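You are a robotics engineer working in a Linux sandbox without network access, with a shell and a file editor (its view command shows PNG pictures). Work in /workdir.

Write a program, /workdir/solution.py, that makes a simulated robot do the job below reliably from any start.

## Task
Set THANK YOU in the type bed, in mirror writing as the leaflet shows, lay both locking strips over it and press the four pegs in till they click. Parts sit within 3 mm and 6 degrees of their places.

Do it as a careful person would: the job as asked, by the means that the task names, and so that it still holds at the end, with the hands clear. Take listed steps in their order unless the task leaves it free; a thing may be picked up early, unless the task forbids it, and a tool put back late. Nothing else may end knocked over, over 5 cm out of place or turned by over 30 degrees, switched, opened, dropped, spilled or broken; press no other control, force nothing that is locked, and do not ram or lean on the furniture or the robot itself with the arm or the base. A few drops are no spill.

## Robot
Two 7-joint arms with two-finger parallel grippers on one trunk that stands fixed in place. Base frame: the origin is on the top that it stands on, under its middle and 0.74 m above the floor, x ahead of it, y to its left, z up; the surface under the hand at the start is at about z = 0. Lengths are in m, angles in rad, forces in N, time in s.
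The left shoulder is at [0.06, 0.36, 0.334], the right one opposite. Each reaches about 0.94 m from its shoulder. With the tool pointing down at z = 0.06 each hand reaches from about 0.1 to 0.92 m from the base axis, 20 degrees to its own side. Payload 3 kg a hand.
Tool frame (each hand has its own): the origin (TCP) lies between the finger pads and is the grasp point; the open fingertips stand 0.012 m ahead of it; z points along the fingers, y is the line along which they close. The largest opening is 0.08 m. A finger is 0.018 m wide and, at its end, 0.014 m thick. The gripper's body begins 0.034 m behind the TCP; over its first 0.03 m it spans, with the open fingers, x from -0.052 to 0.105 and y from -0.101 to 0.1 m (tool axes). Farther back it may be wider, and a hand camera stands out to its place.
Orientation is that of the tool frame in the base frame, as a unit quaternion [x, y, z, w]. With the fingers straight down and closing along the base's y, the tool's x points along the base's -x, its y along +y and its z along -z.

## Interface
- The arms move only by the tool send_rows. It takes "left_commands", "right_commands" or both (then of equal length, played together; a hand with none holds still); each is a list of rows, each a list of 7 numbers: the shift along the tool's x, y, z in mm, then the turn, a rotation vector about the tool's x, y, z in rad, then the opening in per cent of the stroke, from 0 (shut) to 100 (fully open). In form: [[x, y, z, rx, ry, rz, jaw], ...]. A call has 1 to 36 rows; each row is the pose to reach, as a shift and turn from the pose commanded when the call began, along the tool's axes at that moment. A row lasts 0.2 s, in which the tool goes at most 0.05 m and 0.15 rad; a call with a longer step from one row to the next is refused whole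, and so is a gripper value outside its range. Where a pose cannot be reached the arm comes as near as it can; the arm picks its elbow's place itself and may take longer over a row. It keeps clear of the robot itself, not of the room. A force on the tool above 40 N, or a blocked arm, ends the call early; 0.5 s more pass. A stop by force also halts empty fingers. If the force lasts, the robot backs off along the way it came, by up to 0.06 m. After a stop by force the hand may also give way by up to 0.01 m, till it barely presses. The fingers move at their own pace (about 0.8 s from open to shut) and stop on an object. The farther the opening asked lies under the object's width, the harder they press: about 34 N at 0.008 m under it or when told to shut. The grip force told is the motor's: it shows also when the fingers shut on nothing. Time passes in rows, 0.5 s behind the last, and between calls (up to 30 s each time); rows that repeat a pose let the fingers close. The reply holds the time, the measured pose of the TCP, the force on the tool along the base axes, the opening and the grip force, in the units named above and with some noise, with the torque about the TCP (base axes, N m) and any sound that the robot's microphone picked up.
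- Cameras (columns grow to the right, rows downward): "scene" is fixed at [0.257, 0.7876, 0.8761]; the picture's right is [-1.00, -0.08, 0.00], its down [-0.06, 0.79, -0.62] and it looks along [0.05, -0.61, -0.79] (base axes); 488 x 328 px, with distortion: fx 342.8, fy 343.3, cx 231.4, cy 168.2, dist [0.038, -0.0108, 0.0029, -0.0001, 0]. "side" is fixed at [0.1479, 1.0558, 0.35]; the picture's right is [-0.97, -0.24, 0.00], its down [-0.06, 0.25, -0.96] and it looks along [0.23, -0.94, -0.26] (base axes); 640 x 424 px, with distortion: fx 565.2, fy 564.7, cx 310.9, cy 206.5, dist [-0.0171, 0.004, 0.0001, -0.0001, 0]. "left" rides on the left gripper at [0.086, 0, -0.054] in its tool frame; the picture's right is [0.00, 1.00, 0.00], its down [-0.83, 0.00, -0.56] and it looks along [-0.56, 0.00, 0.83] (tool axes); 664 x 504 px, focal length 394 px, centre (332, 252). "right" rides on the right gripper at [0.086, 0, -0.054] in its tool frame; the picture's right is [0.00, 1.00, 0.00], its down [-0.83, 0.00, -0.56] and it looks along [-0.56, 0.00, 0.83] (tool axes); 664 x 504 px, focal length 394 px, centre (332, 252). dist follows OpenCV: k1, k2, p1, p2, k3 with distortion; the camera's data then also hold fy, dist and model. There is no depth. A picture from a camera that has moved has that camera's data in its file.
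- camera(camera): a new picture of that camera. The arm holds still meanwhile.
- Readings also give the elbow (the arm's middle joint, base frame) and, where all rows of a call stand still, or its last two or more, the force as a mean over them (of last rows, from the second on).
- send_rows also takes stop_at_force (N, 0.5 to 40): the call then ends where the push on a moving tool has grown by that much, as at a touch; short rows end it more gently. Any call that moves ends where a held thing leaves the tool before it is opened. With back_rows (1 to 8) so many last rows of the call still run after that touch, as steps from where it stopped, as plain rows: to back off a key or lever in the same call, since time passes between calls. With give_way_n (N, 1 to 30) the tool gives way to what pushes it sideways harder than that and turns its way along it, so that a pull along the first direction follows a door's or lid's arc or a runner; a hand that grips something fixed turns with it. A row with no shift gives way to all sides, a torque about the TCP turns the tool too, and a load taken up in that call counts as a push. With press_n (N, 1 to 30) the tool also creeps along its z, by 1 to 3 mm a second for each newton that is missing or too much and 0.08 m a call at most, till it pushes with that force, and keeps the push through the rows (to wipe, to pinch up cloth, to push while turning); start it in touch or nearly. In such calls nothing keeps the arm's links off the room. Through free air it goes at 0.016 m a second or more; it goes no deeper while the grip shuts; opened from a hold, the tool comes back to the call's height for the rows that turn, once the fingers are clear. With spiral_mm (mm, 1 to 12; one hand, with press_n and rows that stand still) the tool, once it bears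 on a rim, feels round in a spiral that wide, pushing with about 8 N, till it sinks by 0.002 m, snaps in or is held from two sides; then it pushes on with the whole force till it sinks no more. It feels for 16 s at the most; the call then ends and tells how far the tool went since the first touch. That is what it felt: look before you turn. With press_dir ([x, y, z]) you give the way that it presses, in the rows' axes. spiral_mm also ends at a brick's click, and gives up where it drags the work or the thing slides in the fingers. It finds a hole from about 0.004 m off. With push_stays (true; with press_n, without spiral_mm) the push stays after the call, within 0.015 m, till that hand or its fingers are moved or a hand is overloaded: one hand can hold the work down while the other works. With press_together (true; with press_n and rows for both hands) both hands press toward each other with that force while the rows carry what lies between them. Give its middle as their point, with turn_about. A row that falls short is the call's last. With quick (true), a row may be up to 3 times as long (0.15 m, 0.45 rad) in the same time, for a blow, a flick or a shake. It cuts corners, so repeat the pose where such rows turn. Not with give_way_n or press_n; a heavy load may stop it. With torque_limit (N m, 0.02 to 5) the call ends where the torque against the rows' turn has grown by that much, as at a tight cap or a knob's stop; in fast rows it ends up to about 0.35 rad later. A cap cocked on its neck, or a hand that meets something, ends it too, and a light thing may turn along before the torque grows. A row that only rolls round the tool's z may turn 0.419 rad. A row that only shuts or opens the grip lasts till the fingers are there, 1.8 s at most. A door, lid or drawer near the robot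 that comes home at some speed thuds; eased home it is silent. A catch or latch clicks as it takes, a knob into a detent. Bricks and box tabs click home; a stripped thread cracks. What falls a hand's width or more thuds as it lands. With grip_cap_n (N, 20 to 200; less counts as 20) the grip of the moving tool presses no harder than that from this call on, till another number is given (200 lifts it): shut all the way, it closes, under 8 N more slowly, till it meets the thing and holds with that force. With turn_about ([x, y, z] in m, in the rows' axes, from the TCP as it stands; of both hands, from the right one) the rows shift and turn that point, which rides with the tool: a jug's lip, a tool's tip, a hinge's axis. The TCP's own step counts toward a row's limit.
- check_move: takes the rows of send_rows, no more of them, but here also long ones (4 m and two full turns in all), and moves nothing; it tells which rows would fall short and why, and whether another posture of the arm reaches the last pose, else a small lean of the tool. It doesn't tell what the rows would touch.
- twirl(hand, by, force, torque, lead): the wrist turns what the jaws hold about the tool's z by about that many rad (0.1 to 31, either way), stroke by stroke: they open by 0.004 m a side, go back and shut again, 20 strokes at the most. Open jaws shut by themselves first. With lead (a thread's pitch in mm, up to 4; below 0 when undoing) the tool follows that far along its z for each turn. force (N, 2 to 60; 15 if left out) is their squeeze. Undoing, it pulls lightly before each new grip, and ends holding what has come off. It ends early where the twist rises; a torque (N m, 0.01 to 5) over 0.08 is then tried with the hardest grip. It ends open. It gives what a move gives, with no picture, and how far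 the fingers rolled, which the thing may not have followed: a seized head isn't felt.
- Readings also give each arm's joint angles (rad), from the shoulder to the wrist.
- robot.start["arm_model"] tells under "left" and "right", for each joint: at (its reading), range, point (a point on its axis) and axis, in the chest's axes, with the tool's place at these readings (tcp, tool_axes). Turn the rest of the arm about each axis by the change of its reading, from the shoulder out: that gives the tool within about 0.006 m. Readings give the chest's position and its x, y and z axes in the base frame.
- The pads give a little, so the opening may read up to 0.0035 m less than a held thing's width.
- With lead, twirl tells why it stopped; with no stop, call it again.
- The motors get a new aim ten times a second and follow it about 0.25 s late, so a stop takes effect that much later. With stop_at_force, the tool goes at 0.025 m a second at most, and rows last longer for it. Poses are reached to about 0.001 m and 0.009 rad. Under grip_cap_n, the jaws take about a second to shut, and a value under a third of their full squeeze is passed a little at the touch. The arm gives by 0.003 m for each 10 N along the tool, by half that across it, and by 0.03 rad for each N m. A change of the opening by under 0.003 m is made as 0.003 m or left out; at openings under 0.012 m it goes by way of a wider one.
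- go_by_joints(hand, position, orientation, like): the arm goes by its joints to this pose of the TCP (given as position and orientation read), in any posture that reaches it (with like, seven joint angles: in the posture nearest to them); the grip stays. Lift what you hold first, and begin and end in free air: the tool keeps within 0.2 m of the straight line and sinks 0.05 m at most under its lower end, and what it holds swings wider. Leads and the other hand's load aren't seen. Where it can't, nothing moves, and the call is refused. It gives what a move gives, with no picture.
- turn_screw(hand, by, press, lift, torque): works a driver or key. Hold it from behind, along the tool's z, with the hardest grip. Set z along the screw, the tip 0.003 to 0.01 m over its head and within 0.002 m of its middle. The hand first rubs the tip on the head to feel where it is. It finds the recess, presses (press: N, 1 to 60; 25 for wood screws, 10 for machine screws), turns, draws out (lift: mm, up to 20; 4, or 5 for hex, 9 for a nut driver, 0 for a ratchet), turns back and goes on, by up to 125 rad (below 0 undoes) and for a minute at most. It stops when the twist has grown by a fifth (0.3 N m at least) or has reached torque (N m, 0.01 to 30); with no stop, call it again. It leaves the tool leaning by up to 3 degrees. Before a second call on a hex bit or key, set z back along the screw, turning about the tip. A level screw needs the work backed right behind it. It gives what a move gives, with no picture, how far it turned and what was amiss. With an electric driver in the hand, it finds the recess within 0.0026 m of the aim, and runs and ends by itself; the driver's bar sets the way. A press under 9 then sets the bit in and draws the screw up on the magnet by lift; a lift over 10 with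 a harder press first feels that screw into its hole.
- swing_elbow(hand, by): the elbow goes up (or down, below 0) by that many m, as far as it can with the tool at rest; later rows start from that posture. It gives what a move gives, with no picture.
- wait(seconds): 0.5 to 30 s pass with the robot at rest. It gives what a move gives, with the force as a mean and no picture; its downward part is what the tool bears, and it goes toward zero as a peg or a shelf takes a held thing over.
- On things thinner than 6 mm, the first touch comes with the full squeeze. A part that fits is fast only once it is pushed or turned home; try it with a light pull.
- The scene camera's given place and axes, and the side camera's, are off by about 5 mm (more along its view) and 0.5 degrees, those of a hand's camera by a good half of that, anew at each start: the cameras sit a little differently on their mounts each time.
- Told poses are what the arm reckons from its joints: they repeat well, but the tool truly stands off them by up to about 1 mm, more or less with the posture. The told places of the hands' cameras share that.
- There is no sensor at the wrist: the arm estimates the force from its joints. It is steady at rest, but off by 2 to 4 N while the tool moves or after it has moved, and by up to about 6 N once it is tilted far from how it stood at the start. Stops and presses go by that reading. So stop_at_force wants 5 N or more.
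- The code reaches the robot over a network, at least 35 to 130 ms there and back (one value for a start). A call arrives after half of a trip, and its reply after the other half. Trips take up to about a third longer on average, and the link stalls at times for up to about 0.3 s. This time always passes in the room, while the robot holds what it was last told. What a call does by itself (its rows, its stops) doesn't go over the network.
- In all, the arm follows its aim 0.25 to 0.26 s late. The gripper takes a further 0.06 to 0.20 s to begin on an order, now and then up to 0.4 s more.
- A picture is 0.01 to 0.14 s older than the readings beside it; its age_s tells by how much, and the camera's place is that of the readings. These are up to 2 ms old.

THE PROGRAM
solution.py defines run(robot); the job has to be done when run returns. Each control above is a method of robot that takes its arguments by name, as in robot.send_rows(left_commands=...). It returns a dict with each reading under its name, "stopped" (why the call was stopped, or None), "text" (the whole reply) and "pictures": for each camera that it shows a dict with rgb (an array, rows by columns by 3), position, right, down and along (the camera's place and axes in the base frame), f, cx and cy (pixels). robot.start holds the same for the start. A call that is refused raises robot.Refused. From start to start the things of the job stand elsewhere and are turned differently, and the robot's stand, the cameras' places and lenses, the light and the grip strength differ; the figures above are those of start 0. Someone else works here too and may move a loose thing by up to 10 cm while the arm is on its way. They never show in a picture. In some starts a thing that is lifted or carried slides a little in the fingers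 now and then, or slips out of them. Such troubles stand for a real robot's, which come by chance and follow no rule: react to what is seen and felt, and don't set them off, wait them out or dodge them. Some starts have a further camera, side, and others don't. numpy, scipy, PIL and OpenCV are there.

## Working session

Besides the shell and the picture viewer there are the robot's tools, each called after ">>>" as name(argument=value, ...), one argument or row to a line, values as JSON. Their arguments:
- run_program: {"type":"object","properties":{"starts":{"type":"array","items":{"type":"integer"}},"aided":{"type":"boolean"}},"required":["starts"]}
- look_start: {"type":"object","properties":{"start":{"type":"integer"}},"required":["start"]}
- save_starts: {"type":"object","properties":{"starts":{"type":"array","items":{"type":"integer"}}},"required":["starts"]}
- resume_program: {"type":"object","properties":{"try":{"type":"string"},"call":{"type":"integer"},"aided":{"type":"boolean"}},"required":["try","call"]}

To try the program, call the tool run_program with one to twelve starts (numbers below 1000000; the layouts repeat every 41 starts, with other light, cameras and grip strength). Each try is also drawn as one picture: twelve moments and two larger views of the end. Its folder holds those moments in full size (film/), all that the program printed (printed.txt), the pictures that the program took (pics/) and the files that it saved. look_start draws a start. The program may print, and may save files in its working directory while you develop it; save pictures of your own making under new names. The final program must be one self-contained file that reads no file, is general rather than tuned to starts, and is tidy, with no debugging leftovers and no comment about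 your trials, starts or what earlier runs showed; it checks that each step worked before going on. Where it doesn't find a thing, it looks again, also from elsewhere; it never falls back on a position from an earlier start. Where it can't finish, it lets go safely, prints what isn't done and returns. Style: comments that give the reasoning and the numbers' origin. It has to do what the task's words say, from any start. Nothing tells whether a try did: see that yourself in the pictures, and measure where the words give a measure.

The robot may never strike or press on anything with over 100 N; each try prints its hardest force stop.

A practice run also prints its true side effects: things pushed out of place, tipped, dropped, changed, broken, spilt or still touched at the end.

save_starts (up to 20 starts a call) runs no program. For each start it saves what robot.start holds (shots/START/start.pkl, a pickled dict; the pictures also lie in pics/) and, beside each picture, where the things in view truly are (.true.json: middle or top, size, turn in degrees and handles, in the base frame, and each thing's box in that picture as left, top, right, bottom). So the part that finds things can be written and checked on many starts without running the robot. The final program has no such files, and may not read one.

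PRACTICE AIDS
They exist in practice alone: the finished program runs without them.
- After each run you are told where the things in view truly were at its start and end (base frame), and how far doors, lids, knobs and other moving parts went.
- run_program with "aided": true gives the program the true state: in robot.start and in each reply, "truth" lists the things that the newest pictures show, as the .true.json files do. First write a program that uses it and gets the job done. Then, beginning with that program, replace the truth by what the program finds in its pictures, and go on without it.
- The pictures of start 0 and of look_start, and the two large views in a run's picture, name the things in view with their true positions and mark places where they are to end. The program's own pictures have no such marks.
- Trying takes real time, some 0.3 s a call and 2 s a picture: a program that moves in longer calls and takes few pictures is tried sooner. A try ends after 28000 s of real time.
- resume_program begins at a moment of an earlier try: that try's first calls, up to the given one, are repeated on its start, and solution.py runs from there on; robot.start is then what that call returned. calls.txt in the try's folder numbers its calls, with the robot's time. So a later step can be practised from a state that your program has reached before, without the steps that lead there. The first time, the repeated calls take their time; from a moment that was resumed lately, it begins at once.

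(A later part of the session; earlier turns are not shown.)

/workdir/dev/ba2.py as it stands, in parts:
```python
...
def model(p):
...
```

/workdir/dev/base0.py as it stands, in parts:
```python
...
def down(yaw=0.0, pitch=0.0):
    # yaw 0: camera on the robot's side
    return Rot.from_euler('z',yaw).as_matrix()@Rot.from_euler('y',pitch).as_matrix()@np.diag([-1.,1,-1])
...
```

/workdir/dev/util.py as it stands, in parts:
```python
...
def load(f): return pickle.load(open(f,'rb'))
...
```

```bash
cd /workdir; mkdir -p src; cat > src/p1_geometry.py <<'E'
"""Set THANK YOU in the type bed, lay both locking strips over it and peg them down.

Outline:
  1. The hand cameras look over the table and find the bed, the leaflet and the parts.
     Each camera's mount is then calibrated on the bed's pockets.
  2. The blocks, the strips and the pegs go in, in the leaflet's order. Every part is
     measured just before it is gripped, again in the fingers together with its place, and
     once more after it is let go.
  3. A part that no arm can take straight to its place is first put down in a free spot.
  4. The pegs lie on their sides: one hand holds the shank and the other takes the head.

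Lengths are in m unless multiplied by MM. Sizes of the parts, the hand and the stand were
measured in calibrated hand-camera pictures, to about 0.2 mm for the parts and 3 mm for the rest.
"""
import itertools
from collections import namedtuple
from functools import cached_property

import cv2
import numpy as np
from scipy.ndimage import gaussian_filter1d
from scipy.spatial.distance import cdist
from scipy.spatial.transform import Rotation

MM = 1e-3
DEG = np.pi / 180
SIDES = ("left", "right")


class Setback(Exception):
    """A step did not work out. The job looks at the table again and tries anew."""


# ---------------------------------------------------------------- poses (4 x 4 matrices)

def shift(x=0.0, y=0.0, z=0.0):
    pose = np.eye(4)
    pose[:3, 3] = x, y, z
    return pose


def turn(axis, angle):
    i, j = {"x": (1, 2), "y": (2, 0), "z": (0, 1)}[axis]
    pose = np.eye(4)
    pose[i, i] = pose[j, j] = np.cos(angle)
    pose[j, i], pose[i, j] = np.sin(angle), -np.sin(angle)
    return pose


def from_twist(twist):
    """Pose from a shift and a rotation vector."""
    pose = shift(*twist[:3])
    pose[:3, :3] = cv2.Rodrigues(np.array(twist[3:6], float))[0]
    return pose


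def to_twist(pose):
    return np.r_[pose[:3, 3], Rotation.from_matrix(pose[:3, :3]).as_rotvec()]


def inverse(pose):
    result = np.eye(4)
    result[:3, :3] = pose[:3, :3].T
    result[:3, 3] = -pose[:3, :3].T @ pose[:3, 3]
    return result


def apply(pose, points):
    return np.asarray(points, float) @ pose[:3, :3].T + pose[:3, 3]


def apart(a, b):
    """Distance and angle between two poses."""
    twist = to_twist(inverse(a) @ b)
    return np.linalg.norm(twist[:3]), np.linalg.norm(twist[3:])


def wrap(angle):
    return (angle + np.pi) % (2 * np.pi) - np.pi


def flat(x, y, yaw=0.0, z=0.0):
    return shift(x, y, z) @ turn("z", yaw)


def heading(pose):
    return np.arctan2(pose[1, 0], pose[0, 0])


def tool_pose(position, yaw=0.0, pitch=0.0, roll=0.0):
    """Fingers down. At yaw 0 the camera is on the robot's side; a positive pitch raises it."""
    return (shift(*position) @ turn("z", yaw) @ turn("x", roll) @ turn("y", pitch)
            @ np.diag([-1.0, 1.0, -1.0, 1.0]))


def tool_angles(pose):
    """Yaw, pitch and roll as tool_pose takes them."""
    yaw, roll, pitch = Rotation.from_matrix(pose[:3, :3] * [-1, 1, -1]).as_euler("ZXY")
    return yaw, pitch, roll


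def between(a, b, step=0.03, turn_step=0.12):
    """Poses along the straight way from a (left out) to b."""
    twist = to_twist(inverse(a) @ b)
    count = max(np.linalg.norm(twist[:3]) / step, np.linalg.norm(twist[3:]) / turn_step, 1)
    count = int(np.ceil(count))
    return [a @ from_twist(twist * k / count) for k in range(1, count + 1)]


# ---------------------------------------------------------------- the things of the job
# Bed frame: origin on the table under its middle, x along the rows to the reader's right,
# y toward the long row. Blocks and strips: origin in the middle of the underside, a block's
# y is its letter's "up". Pegs: origin under the head, z toward the head's top.

BED_SIZE = (220 * MM, 124 * MM)
BED_TOP = 24 * MM
POCKET_SIZE = (25 * MM, 29 * MM)
POCKET_DEPTH = 10 * MM
PITCH = 30 * MM
ROW_Y = {"long": 29 * MM, "short": -29 * MM}
SOCKET_TOP = BED_TOP + 3.6 * MM
SOCKET_RADII = (4.6 * MM, 9.85 * MM)
# The leaflet's view from above, left to right: both words run backwards.
ROW_TEXT = {"long": "KNAHT", "short": "UOY"}
HOLE_X = {"long": 90 * MM, "short": 60 * MM}

FOOT = (24 * MM, 28 * MM, 14 * MM)
BODY = (20 * MM, 24 * MM, 35 * MM)
BLOCK_TOP = 37 * MM
STRIP_LENGTH = {"long": 204 * MM, "short": 144 * MM}
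STRIP_WIDTH, STRIP_THICK = 38 * MM, 8 * MM
WINDOW = (21.5 * MM, 25.5 * MM)
HEAD_RADIUS, SHANK_RADIUS, PEG_HALF = 9 * MM, 4 * MM, 12 * MM
RACK_SIZE = (170 * MM, 30 * MM, 20 * MM)
LEAFLET_WIDTH, LEAFLET_HEIGHT, LEAFLET_LEAN = 0.42, 0.265, 28 * DEG


def pocket_places(row):
    count = len(ROW_TEXT[row])
    return [((k - (count - 1) / 2) * PITCH, ROW_Y[row]) for k in range(count)]


LETTER_PLACE = {letter: shift(x, y, BED_TOP - POCKET_DEPTH) for row in ROW_TEXT
                for letter, (x, y) in zip(ROW_TEXT[row], pocket_places(row))}
STRIP_PLACE = {row: shift(0, y, BED_TOP + 4 * MM) for row, y in ROW_Y.items()}
PEG_PLACES = [STRIP_PLACE[row] @ shift(end * HOLE_X[row], 0, STRIP_THICK)
              for row in ROW_Y for end in (-1, 1)]

# A solid is a box with the given half sizes, grown all round by `pad`.
Solid = namedtuple("Solid", "pose half pad")


def solid(pose, size, low=0.0, pad=0.0):
    """A box that stands on the frame's plane z = low and ends at z = size[2]."""
    half = np.array([size[0], size[1], size[2] - low]) / 2
    return Solid(pose @ shift(z=low + half[2]), half, pad)


class Part:
    """A loose thing: a letter block (named by its letter), a strip ("long", "short") or a peg."""

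    def __init__(self, name, pose):
        self.name = name
        self.kind = "peg" if name == "peg" else "strip" if name in ROW_Y else "block"
        self.pose = pose
        self.placed = False

    def solids(self, pose=None, pad=0.0):
        pose = self.pose if pose is None else pose
        if self.kind == "block":
            return [solid(pose, FOOT, pad=pad), solid(pose, (*BODY[:2], BLOCK_TOP), pad=pad)]
        if self.kind == "strip":
            return [solid(pose, (STRIP_LENGTH[self.name], STRIP_WIDTH, STRIP_THICK), pad=pad)]
        return [solid(pose, (2 * HEAD_RADIUS, 2 * HEAD_RADIUS, PEG_HALF), pad=pad),
                solid(pose, (2 * SHANK_RADIUS, 2 * SHANK_RADIUS, 0), -PEG_HALF, pad)]

    def points(self):
        """Points along the part's edges, in its own frame, to test it against other things."""
        points = []
        for box in self.solids(np.eye(4)):
            steps = [np.linspace(-h, h, int(h / (9 * MM)) + 2) for h in box.half]
            points += list(apply(box.pose, list(itertools.product(*steps))))
        return np.array(points)


# ---------------------------------------------------------------- the hand and the stand

FINGER_TIP = 12 * MM
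CAMERA_IN_TOOL = np.array([[0, -0.8263, -0.5633, 0.086], [1, 0, 0, 0],
                           [0, -0.5633, 0.8263, -0.054], [0, 0, 0, 1]])
LOOK_DOWN = np.arctan2(0.5633, 0.8263)  # the pitch at which the camera looks straight down


def grid_spheres(xs, ys, zs, radius):
    return [(x, y, z, radius) for x in xs for y in ys for z in zs]


# Spheres (x, y, z, radius; mm, tool axes) that fill the hand. A finger's y counts from its pad.
FINGER_SPHERES = MM * np.array(
    grid_spheres((-6, 0, 6), (3, 11.5), (9, -2), 3) + grid_spheres((-4, 4), (13,), (-11,), 6)
    + grid_spheres((-4, 4), (19,), (-22,), 8))
HAND_SPHERES = MM * np.array(
    grid_spheres((-11, 11), range(-92, 93, 23), (-44,), 10)          # underside of the body
    + grid_spheres((0,), range(-80, 81, 32), (-66, -100), 23)        # body
    + grid_spheres((-47,), (-14, 0, 14), (-50, -78), 6)              # box on the back
    + [(93, 0, -66, 20), (68, 0, -76, 9), (46, 0, -85, 9)]           # camera and its stalk
    + grid_spheres((0,), (0,), (-135, -175, -215, -255), 48)         # wrist
    + [(45, -45, -135, 28)])                                         # handle on the wrist


def hand_spheres(opening):
    finger = FINGER_SPHERES + [0, opening / 2, 0, 0]
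    return np.vstack([finger, finger * [1, -1, 1, 1], HAND_SPHERES])


def stand_solids(shoulders):
    """The mast at the origin (foot, bracket, slanting pole) and the two arms' pedestals."""
    pad = 5 * MM
    solids = [Solid(shift(z=0.01), np.array([0.01, 0.01, 0.035]), 0.04 + pad),
              solid(shift(-0.015), (0.17, 0.054, 0.109), 0.087, pad),
              Solid(shift(z=0.1) @ turn("y", -0.23) @ shift(z=0.4), np.array([0, 0, 0.4]), 0.025)]
    for x, y, z in shoulders:
        solids += [Solid(shift(x, y, z / 2), np.array([0, 0, z / 2]), 0.06 + pad),
                   Solid(shift(x, y, 0.0), np.zeros(3), 0.074 + pad),
                   solid(shift(x - 0.07, y), (0.17, 0.19, 0.02), pad=pad),
                   solid(shift(x - 0.07, y), (0.15, 0.14, 0.09), pad=pad)]
    return solids


def leaflet_solids(leaflet):
    """The leaning board and the wall. The frame lies under the middle of the board's front
    edge, with y toward the wall, which is 0.21 m behind that edge and bears a pin board."""
    length = LEAFLET_HEIGHT / np.cos(LEAFLET_LEAN)
    board = leaflet @ turn("x", -LEAFLET_LEAN) @ shift(y=0.005)
    return [solid(board, (LEAFLET_WIDTH, 0.01, length), pad=7 * MM),
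            solid(leaflet @ shift(y=0.13), (LEAFLET_WIDTH, 0.1, 0.14), pad=7 * MM),
            solid(leaflet @ shift(y=0.1), (LEAFLET_WIDTH, 0.2, 0.004), pad=3 * MM),
            solid(leaflet @ shift(y=0.68), (4.0, 1.0, 2.0), -1.0)]


class Obstacles:
    """Solids and spheres, stacked for quick distance tests."""

    def __init__(self, solids, spheres=None):
        frames = np.array([inverse(s.pose) for s in solids])
        self.axes = frames[:, :3, :3].transpose(0, 2, 1)
        self.offsets = frames[:, None, :3, 3]
        self.halves = np.array([s.half for s in solids])[:, None]
        self.pads = np.array([s.pad for s in solids])[:, None]
        self.spheres = spheres

    def gap(self, spheres):
        """Least distance from any of these spheres; negative where they overlap."""
        beyond = np.abs(spheres[:, :3] @ self.axes + self.offsets) - self.halves
        outside = np.sqrt((np.maximum(beyond, 0) ** 2).sum(2)) + np.minimum(beyond.max(2), 0)
        gap = (outside - self.pads - spheres[:, 3]).min()
        return gap if self.spheres is None else min(gap, sphere_gap(spheres, self.spheres))


def sphere_gap(a, b):
    return (cdist(a[:, :3], b[:, :3]) - a[:, 3:] - b[:, 3]).min()


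def moved_spheres(pose, spheres):
    return np.c_[apply(pose, spheres[:, :3]), spheres[:, 3]]
E
cat > src/p2_arm.py <<'E'


# ---------------------------------------------------------------- one arm

class Kinematics:
    """An arm's joints, from the robot's own arm model.

    The robot follows rows with the least joint motion, so the same rule predicts its posture.
    """

    # Kept from the joints' ends, in rad; the elbow is close to its end in all near work.
    MARGIN = np.array([0.1, 0.1, 0.1, 0.03, 0.1, 0.1, 0.08])

    def __init__(self, model, chest):
        self.zero = np.array(model["at"])
        self.low, self.high = np.array(model["range"]).T + [self.MARGIN, -self.MARGIN]
        self.points = apply(chest, model["point"])
        self.axes = np.array(model["axis"]) @ chest[:3, :3].T
        self.axes /= np.linalg.norm(self.axes, axis=1, keepdims=True)
        self.cross = np.array([np.cross(np.eye(3), axis) for axis in self.axes])
        self.tool = shift(*model["tcp"])
        self.tool[:3, :3] = Rotation.from_matrix(np.array(model["tool_axes"]).T).as_matrix()
        self.tool = chest @ self.tool
        self.shoulder = self.points[0]
        # The left arm's readings count the other way round the upright axes.
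        self.sense = np.sign(self.axes[0, 2])

    def forward(self, joints):
        """The tool's pose, and a point and the direction of each joint's axis."""
        change = (joints - self.zero)[:, None, None]
        links = np.tile(np.eye(4), (8, 1, 1))
        links[1:, :3, :3] += (np.sin(change) * self.cross
                              + (1 - np.cos(change)) * (self.cross @ self.cross))
        links[1:, :3, 3] = self.points - (links[1:, :3, :3] @ self.points[..., None])[..., 0]
        for k in range(2, 8):
            links[k] = links[k - 1] @ links[k]
        points = (links[:7, :3, :3] @ self.points[..., None])[..., 0] + links[:7, :3, 3]
        axes = (links[:7, :3, :3] @ self.axes[..., None])[..., 0]
        return links[7] @ self.tool, points, axes

    def step_to(self, joints, goal):
        """Joints for a nearby pose, or None."""
        for _ in range(8):
            pose, points, axes = self.forward(joints)
            error = np.concatenate([goal[:3, 3] - pose[:3, 3],
                                    cv2.Rodrigues(goal[:3, :3] @ pose[:3, :3].T)[0][:, 0]])
            if np.abs(error).max() < 5e-4:
                return joints
            jacobian = np.vstack([np.cross(axes, pose[:3, 3] - points).T, axes.T])
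            step = jacobian.T @ np.linalg.solve(jacobian @ jacobian.T + 1e-4 * np.eye(6), error)
            joints = joints + step / max(1.0, np.abs(step).max() / 0.5)
        return None

    def allowed(self, joints, slack=0.0):
        # Under 0.75 rad at the elbow the arm is nearly stretched and no longer exact.
        return (joints is not None and joints[3] > 0.75
                and (joints > self.low - slack).all() and (joints < self.high + slack).all())

    def polar(self, pose, joints=None):
        """Bearing, radius and height from the shoulder, twist against the bearing, pitch, roll.
        The twist is counted as the last joint has it, so moving in these terms never winds
        the wrist past its end."""
        x, y = pose[:2, 3] - self.shoulder[:2]
        bearing = np.arctan2(y, x)
        yaw, pitch, roll = tool_angles(pose)
        wrist = (self.low[6] + self.high[6]) / 2 if joints is None else joints[6]
        twist = wrap(yaw - bearing + self.sense * wrist) - self.sense * wrist
        return np.array([bearing, np.hypot(x, y), pose[2, 3], twist, pitch, roll])

    def from_polar(self, polar):
        bearing, radius, height, twist, pitch, roll = polar
        x, y = self.shoulder[:2] + radius * np.array([np.cos(bearing), np.sin(bearing)])
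        return tool_pose((x, y, height), bearing + twist, pitch, roll)

    def sweep(self, a, b, coarse=1.0):
        """Poses from polar place a (left out) to b, each within one row of the last."""
        change = b - a
        length = np.linalg.norm([change[0] * max(a[1], b[1]), change[1], change[2]])
        angle = np.linalg.norm([change[0] + change[3], change[4]]) + abs(change[5])
        count = int(np.ceil(max(length / 0.035 / coarse, angle / 0.13 / coarse, 1)))
        return [self.from_polar(a + change * k / count) for k in range(1, count + 1)]

    def posture(self, goal):
        """Joints for this pose with the elbow upright, or None."""
        end = self.polar(goal)
        # A half-bent arm at the goal's bearing and twist is near every working posture.
        joints = np.array([self.sense * end[0], 0, 0, 2.3, 0, 0.84, -self.sense * end[3]])
        for pose in self.sweep(self.polar(self.forward(joints)[0], joints), end, coarse=3):
            joints = self.step_to(joints, pose)
            if joints is None:
                return None
        return joints if self.allowed(joints) else None

    def link_spheres(self, joints):
        """Spheres round the shoulder and upper arm (the first 5), the elbow and the forearm."""
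        _, points, axes = self.forward(joints)
        shoulder, upper, elbow, wrist = points[1], points[2], points[3], points[5]
        centres = [shoulder + s * axes[1] for s in (-0.07, 0.07)]
        centres += [shoulder + s * (upper - shoulder) for s in (0.25, 0.5, 0.75)]
        centres += [elbow + s * axes[3] for s in (-0.06, 0.06)]
        centres += [wrist + s * self.sense * axes[4] * -1 for s in (0.1, 0.2, 0.3)]
        centres += [wrist + s * axes[5] for s in (-0.03, 0.03, 0.075)]
        return np.c_[centres, np.full(len(centres), 0.06)]


class Arm:
    """Commands one arm and keeps track of what it was told and what it holds."""

    def __init__(self, job, side):
        self.job, self.side = job, side
        start = job.robot.start
        chest = shift(*start["chest position"])
        chest[:3, :3] = np.array(start["chest axes"]).T
        self.model = Kinematics(start["arm_model"][side], chest)
        self.commanded = self.pose
        self.opening = self.width
        self.mount = np.eye(4)   # the camera's true place, seen from its told place
        self.bed = None          # the bed's pose as this arm reckons it
        self.held = None         # the part in the fingers
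        self.in_hand = None      # and its pose in the tool frame

    def read(self, name):
        return np.array(self.job.reply[f"{self.side}_{name}"], float)

    @property
    def pose(self):
        pose = shift(*self.read("position"))
        pose[:3, :3] = Rotation.from_quat(self.read("orientation")).as_matrix()
        return pose

    @property
    def joints(self):
        return self.read("joint angles")

    @property
    def width(self):
        return float(self.read("grip_width"))

    def spheres(self):
        """The whole arm as it stands, grown by a margin, as an obstacle for the other one."""
        links = self.model.link_spheres(self.joints) + [0, 0, 0, 0.015]
        return np.vstack([links, moved_spheres(self.pose, hand_spheres(self.width))])

    def rows(self, poses):
        origin = inverse(self.commanded)
        jaw = float(np.clip(self.opening / 0.08 * 100, 0, 100))
        return [[*map(float, to_twist(origin @ pose) * [1e3, 1e3, 1e3, 1, 1, 1]), jaw]
                for pose in poses]

    def send(self, poses, **options):
        """Run through these poses, one a row. Returns why the arm stopped early, or None."""
        # 20 rows turn less than half a turn, so their rotation vectors do not flip.
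        for first in range(0, len(poses), 20):
            batch = poses[first:first + 20]
            stopped = self.job.call("send_rows", **{f"{self.side}_commands": self.rows(batch)},
                                    **options)["stopped"]
            self.commanded = batch[-1]
            if stopped or "press_n" in options:
                self.commanded = self.pose
            if stopped:
                return stopped
        return None

    def move(self, goal, step=0.03, **options):
        """Straight to the goal, and one row more to settle."""
        return self.send(between(self.commanded, goal, step) + [goal], **options)

    def set_jaw(self, opening, **options):
        self.opening = opening
        self.send([self.commanded] * 2, **options)

    def look(self):
        picture = self.job.robot.camera(camera=self.side)["pictures"][self.side]
        return View(picture, self)
E
cat > dev/t2.py <<'E'
import pickle,time
exec(open('src/p1_geometry.py').read()+open('src/p2_arm.py').read())
S=pickle.load(open('shots/0/start.pkl','rb'))
class J: pass
j=J(); j.robot=J(); j.robot.start=S; j.reply=S
np.set_printoptions(precision=3,suppress=True,linewidth=150)
for side in SIDES:
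    a=Arm(j,side); m=a.model; print(side,m.sense,m.polar(a.pose,a.joints)); print(m.link_spheres(a.joints)); print(m.forward(a.joints)[2])
    t=time.time()
    sg=1 if side=='left' else -1
    for p,y,pi in [((0.3,0.1*sg,0.04),-sg*np.pi/2,0),((0.4,0,0.12),-sg*np.pi/2,-np.pi/4),((0.4,0,0.25),-sg*np.pi/2,-np.pi/2),((0.35,0.36*sg,0.7),0,0),((0.3,0.36*sg,0.03),0,0),((0.34,0.36*sg,0.03),0,0),((0.1,-0.25*sg,0.03),-sg,0)]:
        print(p,m.posture(tool_pose(p,y,pi)))
    print(time.time()-t)
E
python3 dev/t2.py
```

```text
left -1.0 [-0.157  0.447  0.349  0.157  0.     0.   ]
[[ 0.055  0.29   0.334  0.06 ]
 [ 0.066  0.43   0.334  0.06 ]
 [ 0.036  0.362  0.409  0.06 ]
 [ 0.011  0.364  0.484  0.06 ]
 [-0.013  0.366  0.559  0.06 ]
 [ 0.031  0.296  0.659  0.06 ]
 [ 0.049  0.415  0.662  0.06 ]
 [ 0.327  0.314  0.603  0.06 ]
 [ 0.239  0.326  0.649  0.06 ]
 [ 0.151  0.338  0.695  0.06 ]
 [ 0.411  0.272  0.557  0.06 ]
 [ 0.419  0.332  0.557  0.06 ]
 [ 0.425  0.376  0.557  0.06 ]]
[[ 0.     0.    -1.   ]
 [ 0.077  0.997  0.   ]
 [ 0.31  -0.024 -0.95 ]
 [ 0.148  0.989  0.023]
 [-0.88   0.121  0.459]
 [ 0.136  0.991  0.   ]
 [ 0.    -0.     1.   ]]
(0.3, 0.1, 0.04) [ 0.826  0.231  0.     2.831  0.     0.079 -0.745]
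(0.4, 0, 0.12) [ 0.694  0.214  0.05   2.476  1.798  0.555 -2.499]
(0.4, 0, 0.25) [ 0.837  0.073 -0.373  2.636  2.007  1.401 -2.736]
(0.35, 0.36, 0.7) [-0.    -0.544  0.     1.605  0.     2.081  0.   ]
(0.3, 0.36, 0.03) None
(0.34, 0.36, 0.03) None
(0.1, -0.25, 0.03) [ 1.506  0.673 -0.     1.951  0.     0.518  0.506]
0.023131132125854492
right 1.0 [ 0.141  0.551  0.294 -0.141  0.     0.   ]
[[ 0.066 -0.43   0.334  0.06 ]
 [ 0.054 -0.29   0.334  0.06 ]
 [ 0.064 -0.36   0.413  0.06 ]
 [ 0.068 -0.359  0.492  0.06 ]
 [ 0.072 -0.359  0.571  0.06 ]
 [ 0.166 -0.407  0.646  0.06 ]
 [ 0.149 -0.288  0.646  0.06 ]
 [ 0.437 -0.307  0.557  0.06 ]
 [ 0.354 -0.319  0.613  0.06 ]
 [ 0.272 -0.331  0.668  0.06 ]
 [ 0.523 -0.325  0.502  0.06 ]
 [ 0.515 -0.266  0.502  0.06 ]
 [ 0.508 -0.221  0.502  0.06 ]]
[[ 0.     0.     1.   ]
 [-0.082  0.997  0.   ]
 [ 0.049  0.004  0.999]
 [-0.14   0.99   0.003]
 [ 0.825  0.119 -0.553]
 [-0.142  0.99   0.   ]
 [ 0.001  0.001 -1.   ]]
(0.3, -0.1, 0.04) [ 0.826  0.231 -0.     2.831 -0.001  0.08  -0.744]
(0.4, 0, 0.12) [ 0.694  0.213  0.049  2.476  1.797  0.555 -2.499]
(0.4, 0, 0.25) [ 0.837  0.073 -0.373  2.636  2.007  1.401 -2.735]
(0.35, -0.36, 0.7) [-0.    -0.544 -0.     1.605  0.     2.081 -0.   ]
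(0.3, -0.36, 0.03) None
(0.34, -0.36, 0.03) None
(0.1, 0.25, 0.03) [ 1.506  0.673 -0.     1.951 -0.     0.518  0.506]
0.009935617446899414
```

```bash
cd /workdir && ls && ls dev src runs && cat src/p1_geometry.py
```

```text
dev
pics
runs
shots
solution.py
src
start0
summ.py
dev:
ba.py
ba2.py
base0.py
cal7.npy
elb.py
m1.py
m2.py
mont.py
t1.py
t2.py
util.py

runs:
002_start1
005_start0
006_start0
007_start0

src:
p1_geometry.py
p2_arm.py
"""Set THANK YOU in the type bed, lay both locking strips over it and peg them down.

Outline:
  1. The hand cameras look over the table and find the bed, the leaflet and the parts.
     Each camera's mount is then calibrated on the bed's pockets.
  2. The blocks, the strips and the pegs go in, in the leaflet's order. Every part is
     measured just before it is gripped, again in the fingers together with its place, and
     once more after it is let go.
  3. A part that no arm can take straight to its place is first put down in a free spot.
  4. The pegs lie on their sides: one hand holds the shank and the other takes the head.

Lengths are in m unless multiplied by MM. Sizes of the parts, the hand and the stand were
measured in calibrated hand-camera pictures, to about 0.2 mm for the parts and 3 mm for the rest.
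"""
import itertools
from collections import namedtuple
from functools import cached_property

import cv2
import numpy as np
from scipy.ndimage import gaussian_filter1d
from scipy.spatial.distance import cdist
from scipy.spatial.transform import Rotation

MM = 1e-3
DEG = np.pi / 180
SIDES = ("left", "right")


class Setback(Exception):
    """A step did not work out. The job looks at the table again and tries anew."""


# ---------------------------------------------------------------- poses (4 x 4 matrices)

def shift(x=0.0, y=0.0, z=0.0):
    pose = np.eye(4)
    pose[:3, 3] = x, y, z
    return pose


def turn(axis, angle):
    i, j = {"x": (1, 2), "y": (2, 0), "z": (0, 1)}[axis]
    pose = np.eye(4)
    pose[i, i] = pose[j, j] = np.cos(angle)
    pose[j, i], pose[i, j] = np.sin(angle), -np.sin(angle)
    return pose


def from_twist(twist):
    """Pose from a shift and a rotation vector."""
    pose = shift(*twist[:3])
    pose[:3, :3] = cv2.Rodrigues(np.array(twist[3:6], float))[0]
    return pose


def to_twist(pose):
    return np.r_[pose[:3, 3], Rotation.from_matrix(pose[:3, :3]).as_rotvec()]


def inverse(pose):
    result = np.eye(4)
    result[:3, :3] = pose[:3, :3].T
    result[:3, 3] = -pose[:3, :3].T @ pose[:3, 3]
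    return result


def apply(pose, points):
    return np.asarray(points, float) @ pose[:3, :3].T + pose[:3, 3]


def apart(a, b):
    """Distance and angle between two poses."""
    twist = to_twist(inverse(a) @ b)
    return np.linalg.norm(twist[:3]), np.linalg.norm(twist[3:])


def wrap(angle):
    return (angle + np.pi) % (2 * np.pi) - np.pi


def flat(x, y, yaw=0.0, z=0.0):
    return shift(x, y, z) @ turn("z", yaw)


def heading(pose):
    return np.arctan2(pose[1, 0], pose[0, 0])


def tool_pose(position, yaw=0.0, pitch=0.0, roll=0.0):
    """Fingers down. At yaw 0 the camera is on the robot's side; a positive pitch raises it."""
    return (shift(*position) @ turn("z", yaw) @ turn("x", roll) @ turn("y", pitch)
            @ np.diag([-1.0, 1.0, -1.0, 1.0]))


def tool_angles(pose):
    """Yaw, pitch and roll as tool_pose takes them."""
    yaw, roll, pitch = Rotation.from_matrix(pose[:3, :3] * [-1, 1, -1]).as_euler("ZXY")
    return yaw, pitch, roll


def between(a, b, step=0.03, turn_step=0.12):
    """Poses along the straight way from a (left out) to b."""
    twist = to_twist(inverse(a) @ b)
    count = max(np.linalg.norm(twist[:3]) / step, np.linalg.norm(twist[3:]) / turn_step, 1)
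    count = int(np.ceil(count))
    return [a @ from_twist(twist * k / count) for k in range(1, count + 1)]


# ---------------------------------------------------------------- the things of the job
# Bed frame: origin on the table under its middle, x along the rows to the reader's right,
# y toward the long row. Blocks and strips: origin in the middle of the underside, a block's
# y is its letter's "up". Pegs: origin under the head, z toward the head's top.

BED_SIZE = (220 * MM, 124 * MM)
BED_TOP = 24 * MM
POCKET_SIZE = (25 * MM, 29 * MM)
POCKET_DEPTH = 10 * MM
PITCH = 30 * MM
ROW_Y = {"long": 29 * MM, "short": -29 * MM}
SOCKET_TOP = BED_TOP + 3.6 * MM
SOCKET_RADII = (4.6 * MM, 9.85 * MM)
# The leaflet's view from above, left to right: both words run backwards.
ROW_TEXT = {"long": "KNAHT", "short": "UOY"}
HOLE_X = {"long": 90 * MM, "short": 60 * MM}

FOOT = (24 * MM, 28 * MM, 14 * MM)
BODY = (20 * MM, 24 * MM, 35 * MM)
BLOCK_TOP = 37 * MM
STRIP_LENGTH = {"long": 204 * MM, "short": 144 * MM}
STRIP_WIDTH, STRIP_THICK = 38 * MM, 8 * MM
WINDOW = (21.5 * MM, 25.5 * MM)
HEAD_RADIUS, SHANK_RADIUS, PEG_HALF = 9 * MM, 4 * MM, 12 * MM
RACK_SIZE = (170 * MM, 30 * MM, 20 * MM)
LEAFLET_WIDTH, LEAFLET_HEIGHT, LEAFLET_LEAN = 0.42, 0.265, 28 * DEG


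def pocket_places(row):
    count = len(ROW_TEXT[row])
    return [((k - (count - 1) / 2) * PITCH, ROW_Y[row]) for k in range(count)]


LETTER_PLACE = {letter: shift(x, y, BED_TOP - POCKET_DEPTH) for row in ROW_TEXT
                for letter, (x, y) in zip(ROW_TEXT[row], pocket_places(row))}
STRIP_PLACE = {row: shift(0, y, BED_TOP + 4 * MM) for row, y in ROW_Y.items()}
PEG_PLACES = [STRIP_PLACE[row] @ shift(end * HOLE_X[row], 0, STRIP_THICK)
              for row in ROW_Y for end in (-1, 1)]

# A solid is a box with the given half sizes, grown all round by `pad`.
Solid = namedtuple("Solid", "pose half pad")


def solid(pose, size, low=0.0, pad=0.0):
    """A box that stands on the frame's plane z = low and ends at z = size[2]."""
    half = np.array([size[0], size[1], size[2] - low]) / 2
    return Solid(pose @ shift(z=low + half[2]), half, pad)


class Part:
    """A loose thing: a letter block (named by its letter), a strip ("long", "short") or a peg."""

    def __init__(self, name, pose):
        self.name = name
        self.kind = "peg" if name == "peg" else "strip" if name in ROW_Y else "block"
        self.pose = pose
        self.placed = False

    def solids(self, pose=None, pad=0.0):
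        pose = self.pose if pose is None else pose
        if self.kind == "block":
            return [solid(pose, FOOT, pad=pad), solid(pose, (*BODY[:2], BLOCK_TOP), pad=pad)]
        if self.kind == "strip":
            return [solid(pose, (STRIP_LENGTH[self.name], STRIP_WIDTH, STRIP_THICK), pad=pad)]
        return [solid(pose, (2 * HEAD_RADIUS, 2 * HEAD_RADIUS, PEG_HALF), pad=pad),
                solid(pose, (2 * SHANK_RADIUS, 2 * SHANK_RADIUS, 0), -PEG_HALF, pad)]

    def points(self):
        """Points along the part's edges, in its own frame, to test it against other things."""
        points = []
        for box in self.solids(np.eye(4)):
            steps = [np.linspace(-h, h, int(h / (9 * MM)) + 2) for h in box.half]
            points += list(apply(box.pose, list(itertools.product(*steps))))
        return np.array(points)


# ---------------------------------------------------------------- the hand and the stand

FINGER_TIP = 12 * MM
CAMERA_IN_TOOL = np.array([[0, -0.8263, -0.5633, 0.086], [1, 0, 0, 0],
                           [0, -0.5633, 0.8263, -0.054], [0, 0, 0, 1]])
LOOK_DOWN = np.arctan2(0.5633, 0.8263)  # the pitch at which the camera looks straight down


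def grid_spheres(xs, ys, zs, radius):
    return [(x, y, z, radius) for x in xs for y in ys for z in zs]


# Spheres (x, y, z, radius; mm, tool axes) that fill the hand. A finger's y counts from its pad.
FINGER_SPHERES = MM * np.array(
    grid_spheres((-6, 0, 6), (3, 11.5), (9, -2), 3) + grid_spheres((-4, 4), (13,), (-11,), 6)
    + grid_spheres((-4, 4), (19,), (-22,), 8))
HAND_SPHERES = MM * np.array(
    grid_spheres((-11, 11), range(-92, 93, 23), (-44,), 10)          # underside of the body
    + grid_spheres((0,), range(-80, 81, 32), (-66, -100), 23)        # body
    + grid_spheres((-47,), (-14, 0, 14), (-50, -78), 6)              # box on the back
    + [(93, 0, -66, 20), (68, 0, -76, 9), (46, 0, -85, 9)]           # camera and its stalk
    + grid_spheres((0,), (0,), (-135, -175, -215, -255), 48)         # wrist
    + [(45, -45, -135, 28)])                                         # handle on the wrist


def hand_spheres(opening):
    finger = FINGER_SPHERES + [0, opening / 2, 0, 0]
    return np.vstack([finger, finger * [1, -1, 1, 1], HAND_SPHERES])


def stand_solids(shoulders):
    """The mast at the origin (foot, bracket, slanting pole) and the two arms' pedestals."""
    pad = 5 * MM
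    solids = [Solid(shift(z=0.01), np.array([0.01, 0.01, 0.035]), 0.04 + pad),
              solid(shift(-0.015), (0.17, 0.054, 0.109), 0.087, pad),
              Solid(shift(z=0.1) @ turn("y", -0.23) @ shift(z=0.4), np.array([0, 0, 0.4]), 0.025)]
    for x, y, z in shoulders:
        solids += [Solid(shift(x, y, z / 2), np.array([0, 0, z / 2]), 0.06 + pad),
                   Solid(shift(x, y, 0.0), np.zeros(3), 0.074 + pad),
                   solid(shift(x - 0.07, y), (0.17, 0.19, 0.02), pad=pad),
                   solid(shift(x - 0.07, y), (0.15, 0.14, 0.09), pad=pad)]
    return solids


def leaflet_solids(leaflet):
    """The leaning board and the wall. The frame lies under the middle of the board's front
    edge, with y toward the wall, which is 0.21 m behind that edge and bears a pin board."""
    length = LEAFLET_HEIGHT / np.cos(LEAFLET_LEAN)
    board = leaflet @ turn("x", -LEAFLET_LEAN) @ shift(y=0.005)
    return [solid(board, (LEAFLET_WIDTH, 0.01, length), pad=7 * MM),
            solid(leaflet @ shift(y=0.13), (LEAFLET_WIDTH, 0.1, 0.14), pad=7 * MM),
            solid(leaflet @ shift(y=0.1), (LEAFLET_WIDTH, 0.2, 0.004), pad=3 * MM),
            solid(leaflet @ shift(y=0.68), (4.0, 1.0, 2.0), -1.0)]


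class Obstacles:
    """Solids and spheres, stacked for quick distance tests."""

    def __init__(self, solids, spheres=None):
        frames = np.array([inverse(s.pose) for s in solids])
        self.axes = frames[:, :3, :3].transpose(0, 2, 1)
        self.offsets = frames[:, None, :3, 3]
        self.halves = np.array([s.half for s in solids])[:, None]
        self.pads = np.array([s.pad for s in solids])[:, None]
        self.spheres = spheres

    def gap(self, spheres):
        """Least distance from any of these spheres; negative where they overlap."""
        beyond = np.abs(spheres[:, :3] @ self.axes + self.offsets) - self.halves
        outside = np.sqrt((np.maximum(beyond, 0) ** 2).sum(2)) + np.minimum(beyond.max(2), 0)
        gap = (outside - self.pads - spheres[:, 3]).min()
        return gap if self.spheres is None else min(gap, sphere_gap(spheres, self.spheres))


def sphere_gap(a, b):
    return (cdist(a[:, :3], b[:, :3]) - a[:, 3:] - b[:, 3]).min()


def moved_spheres(pose, spheres):
    return np.c_[apply(pose, spheres[:, :3]), spheres[:, 3]]
```

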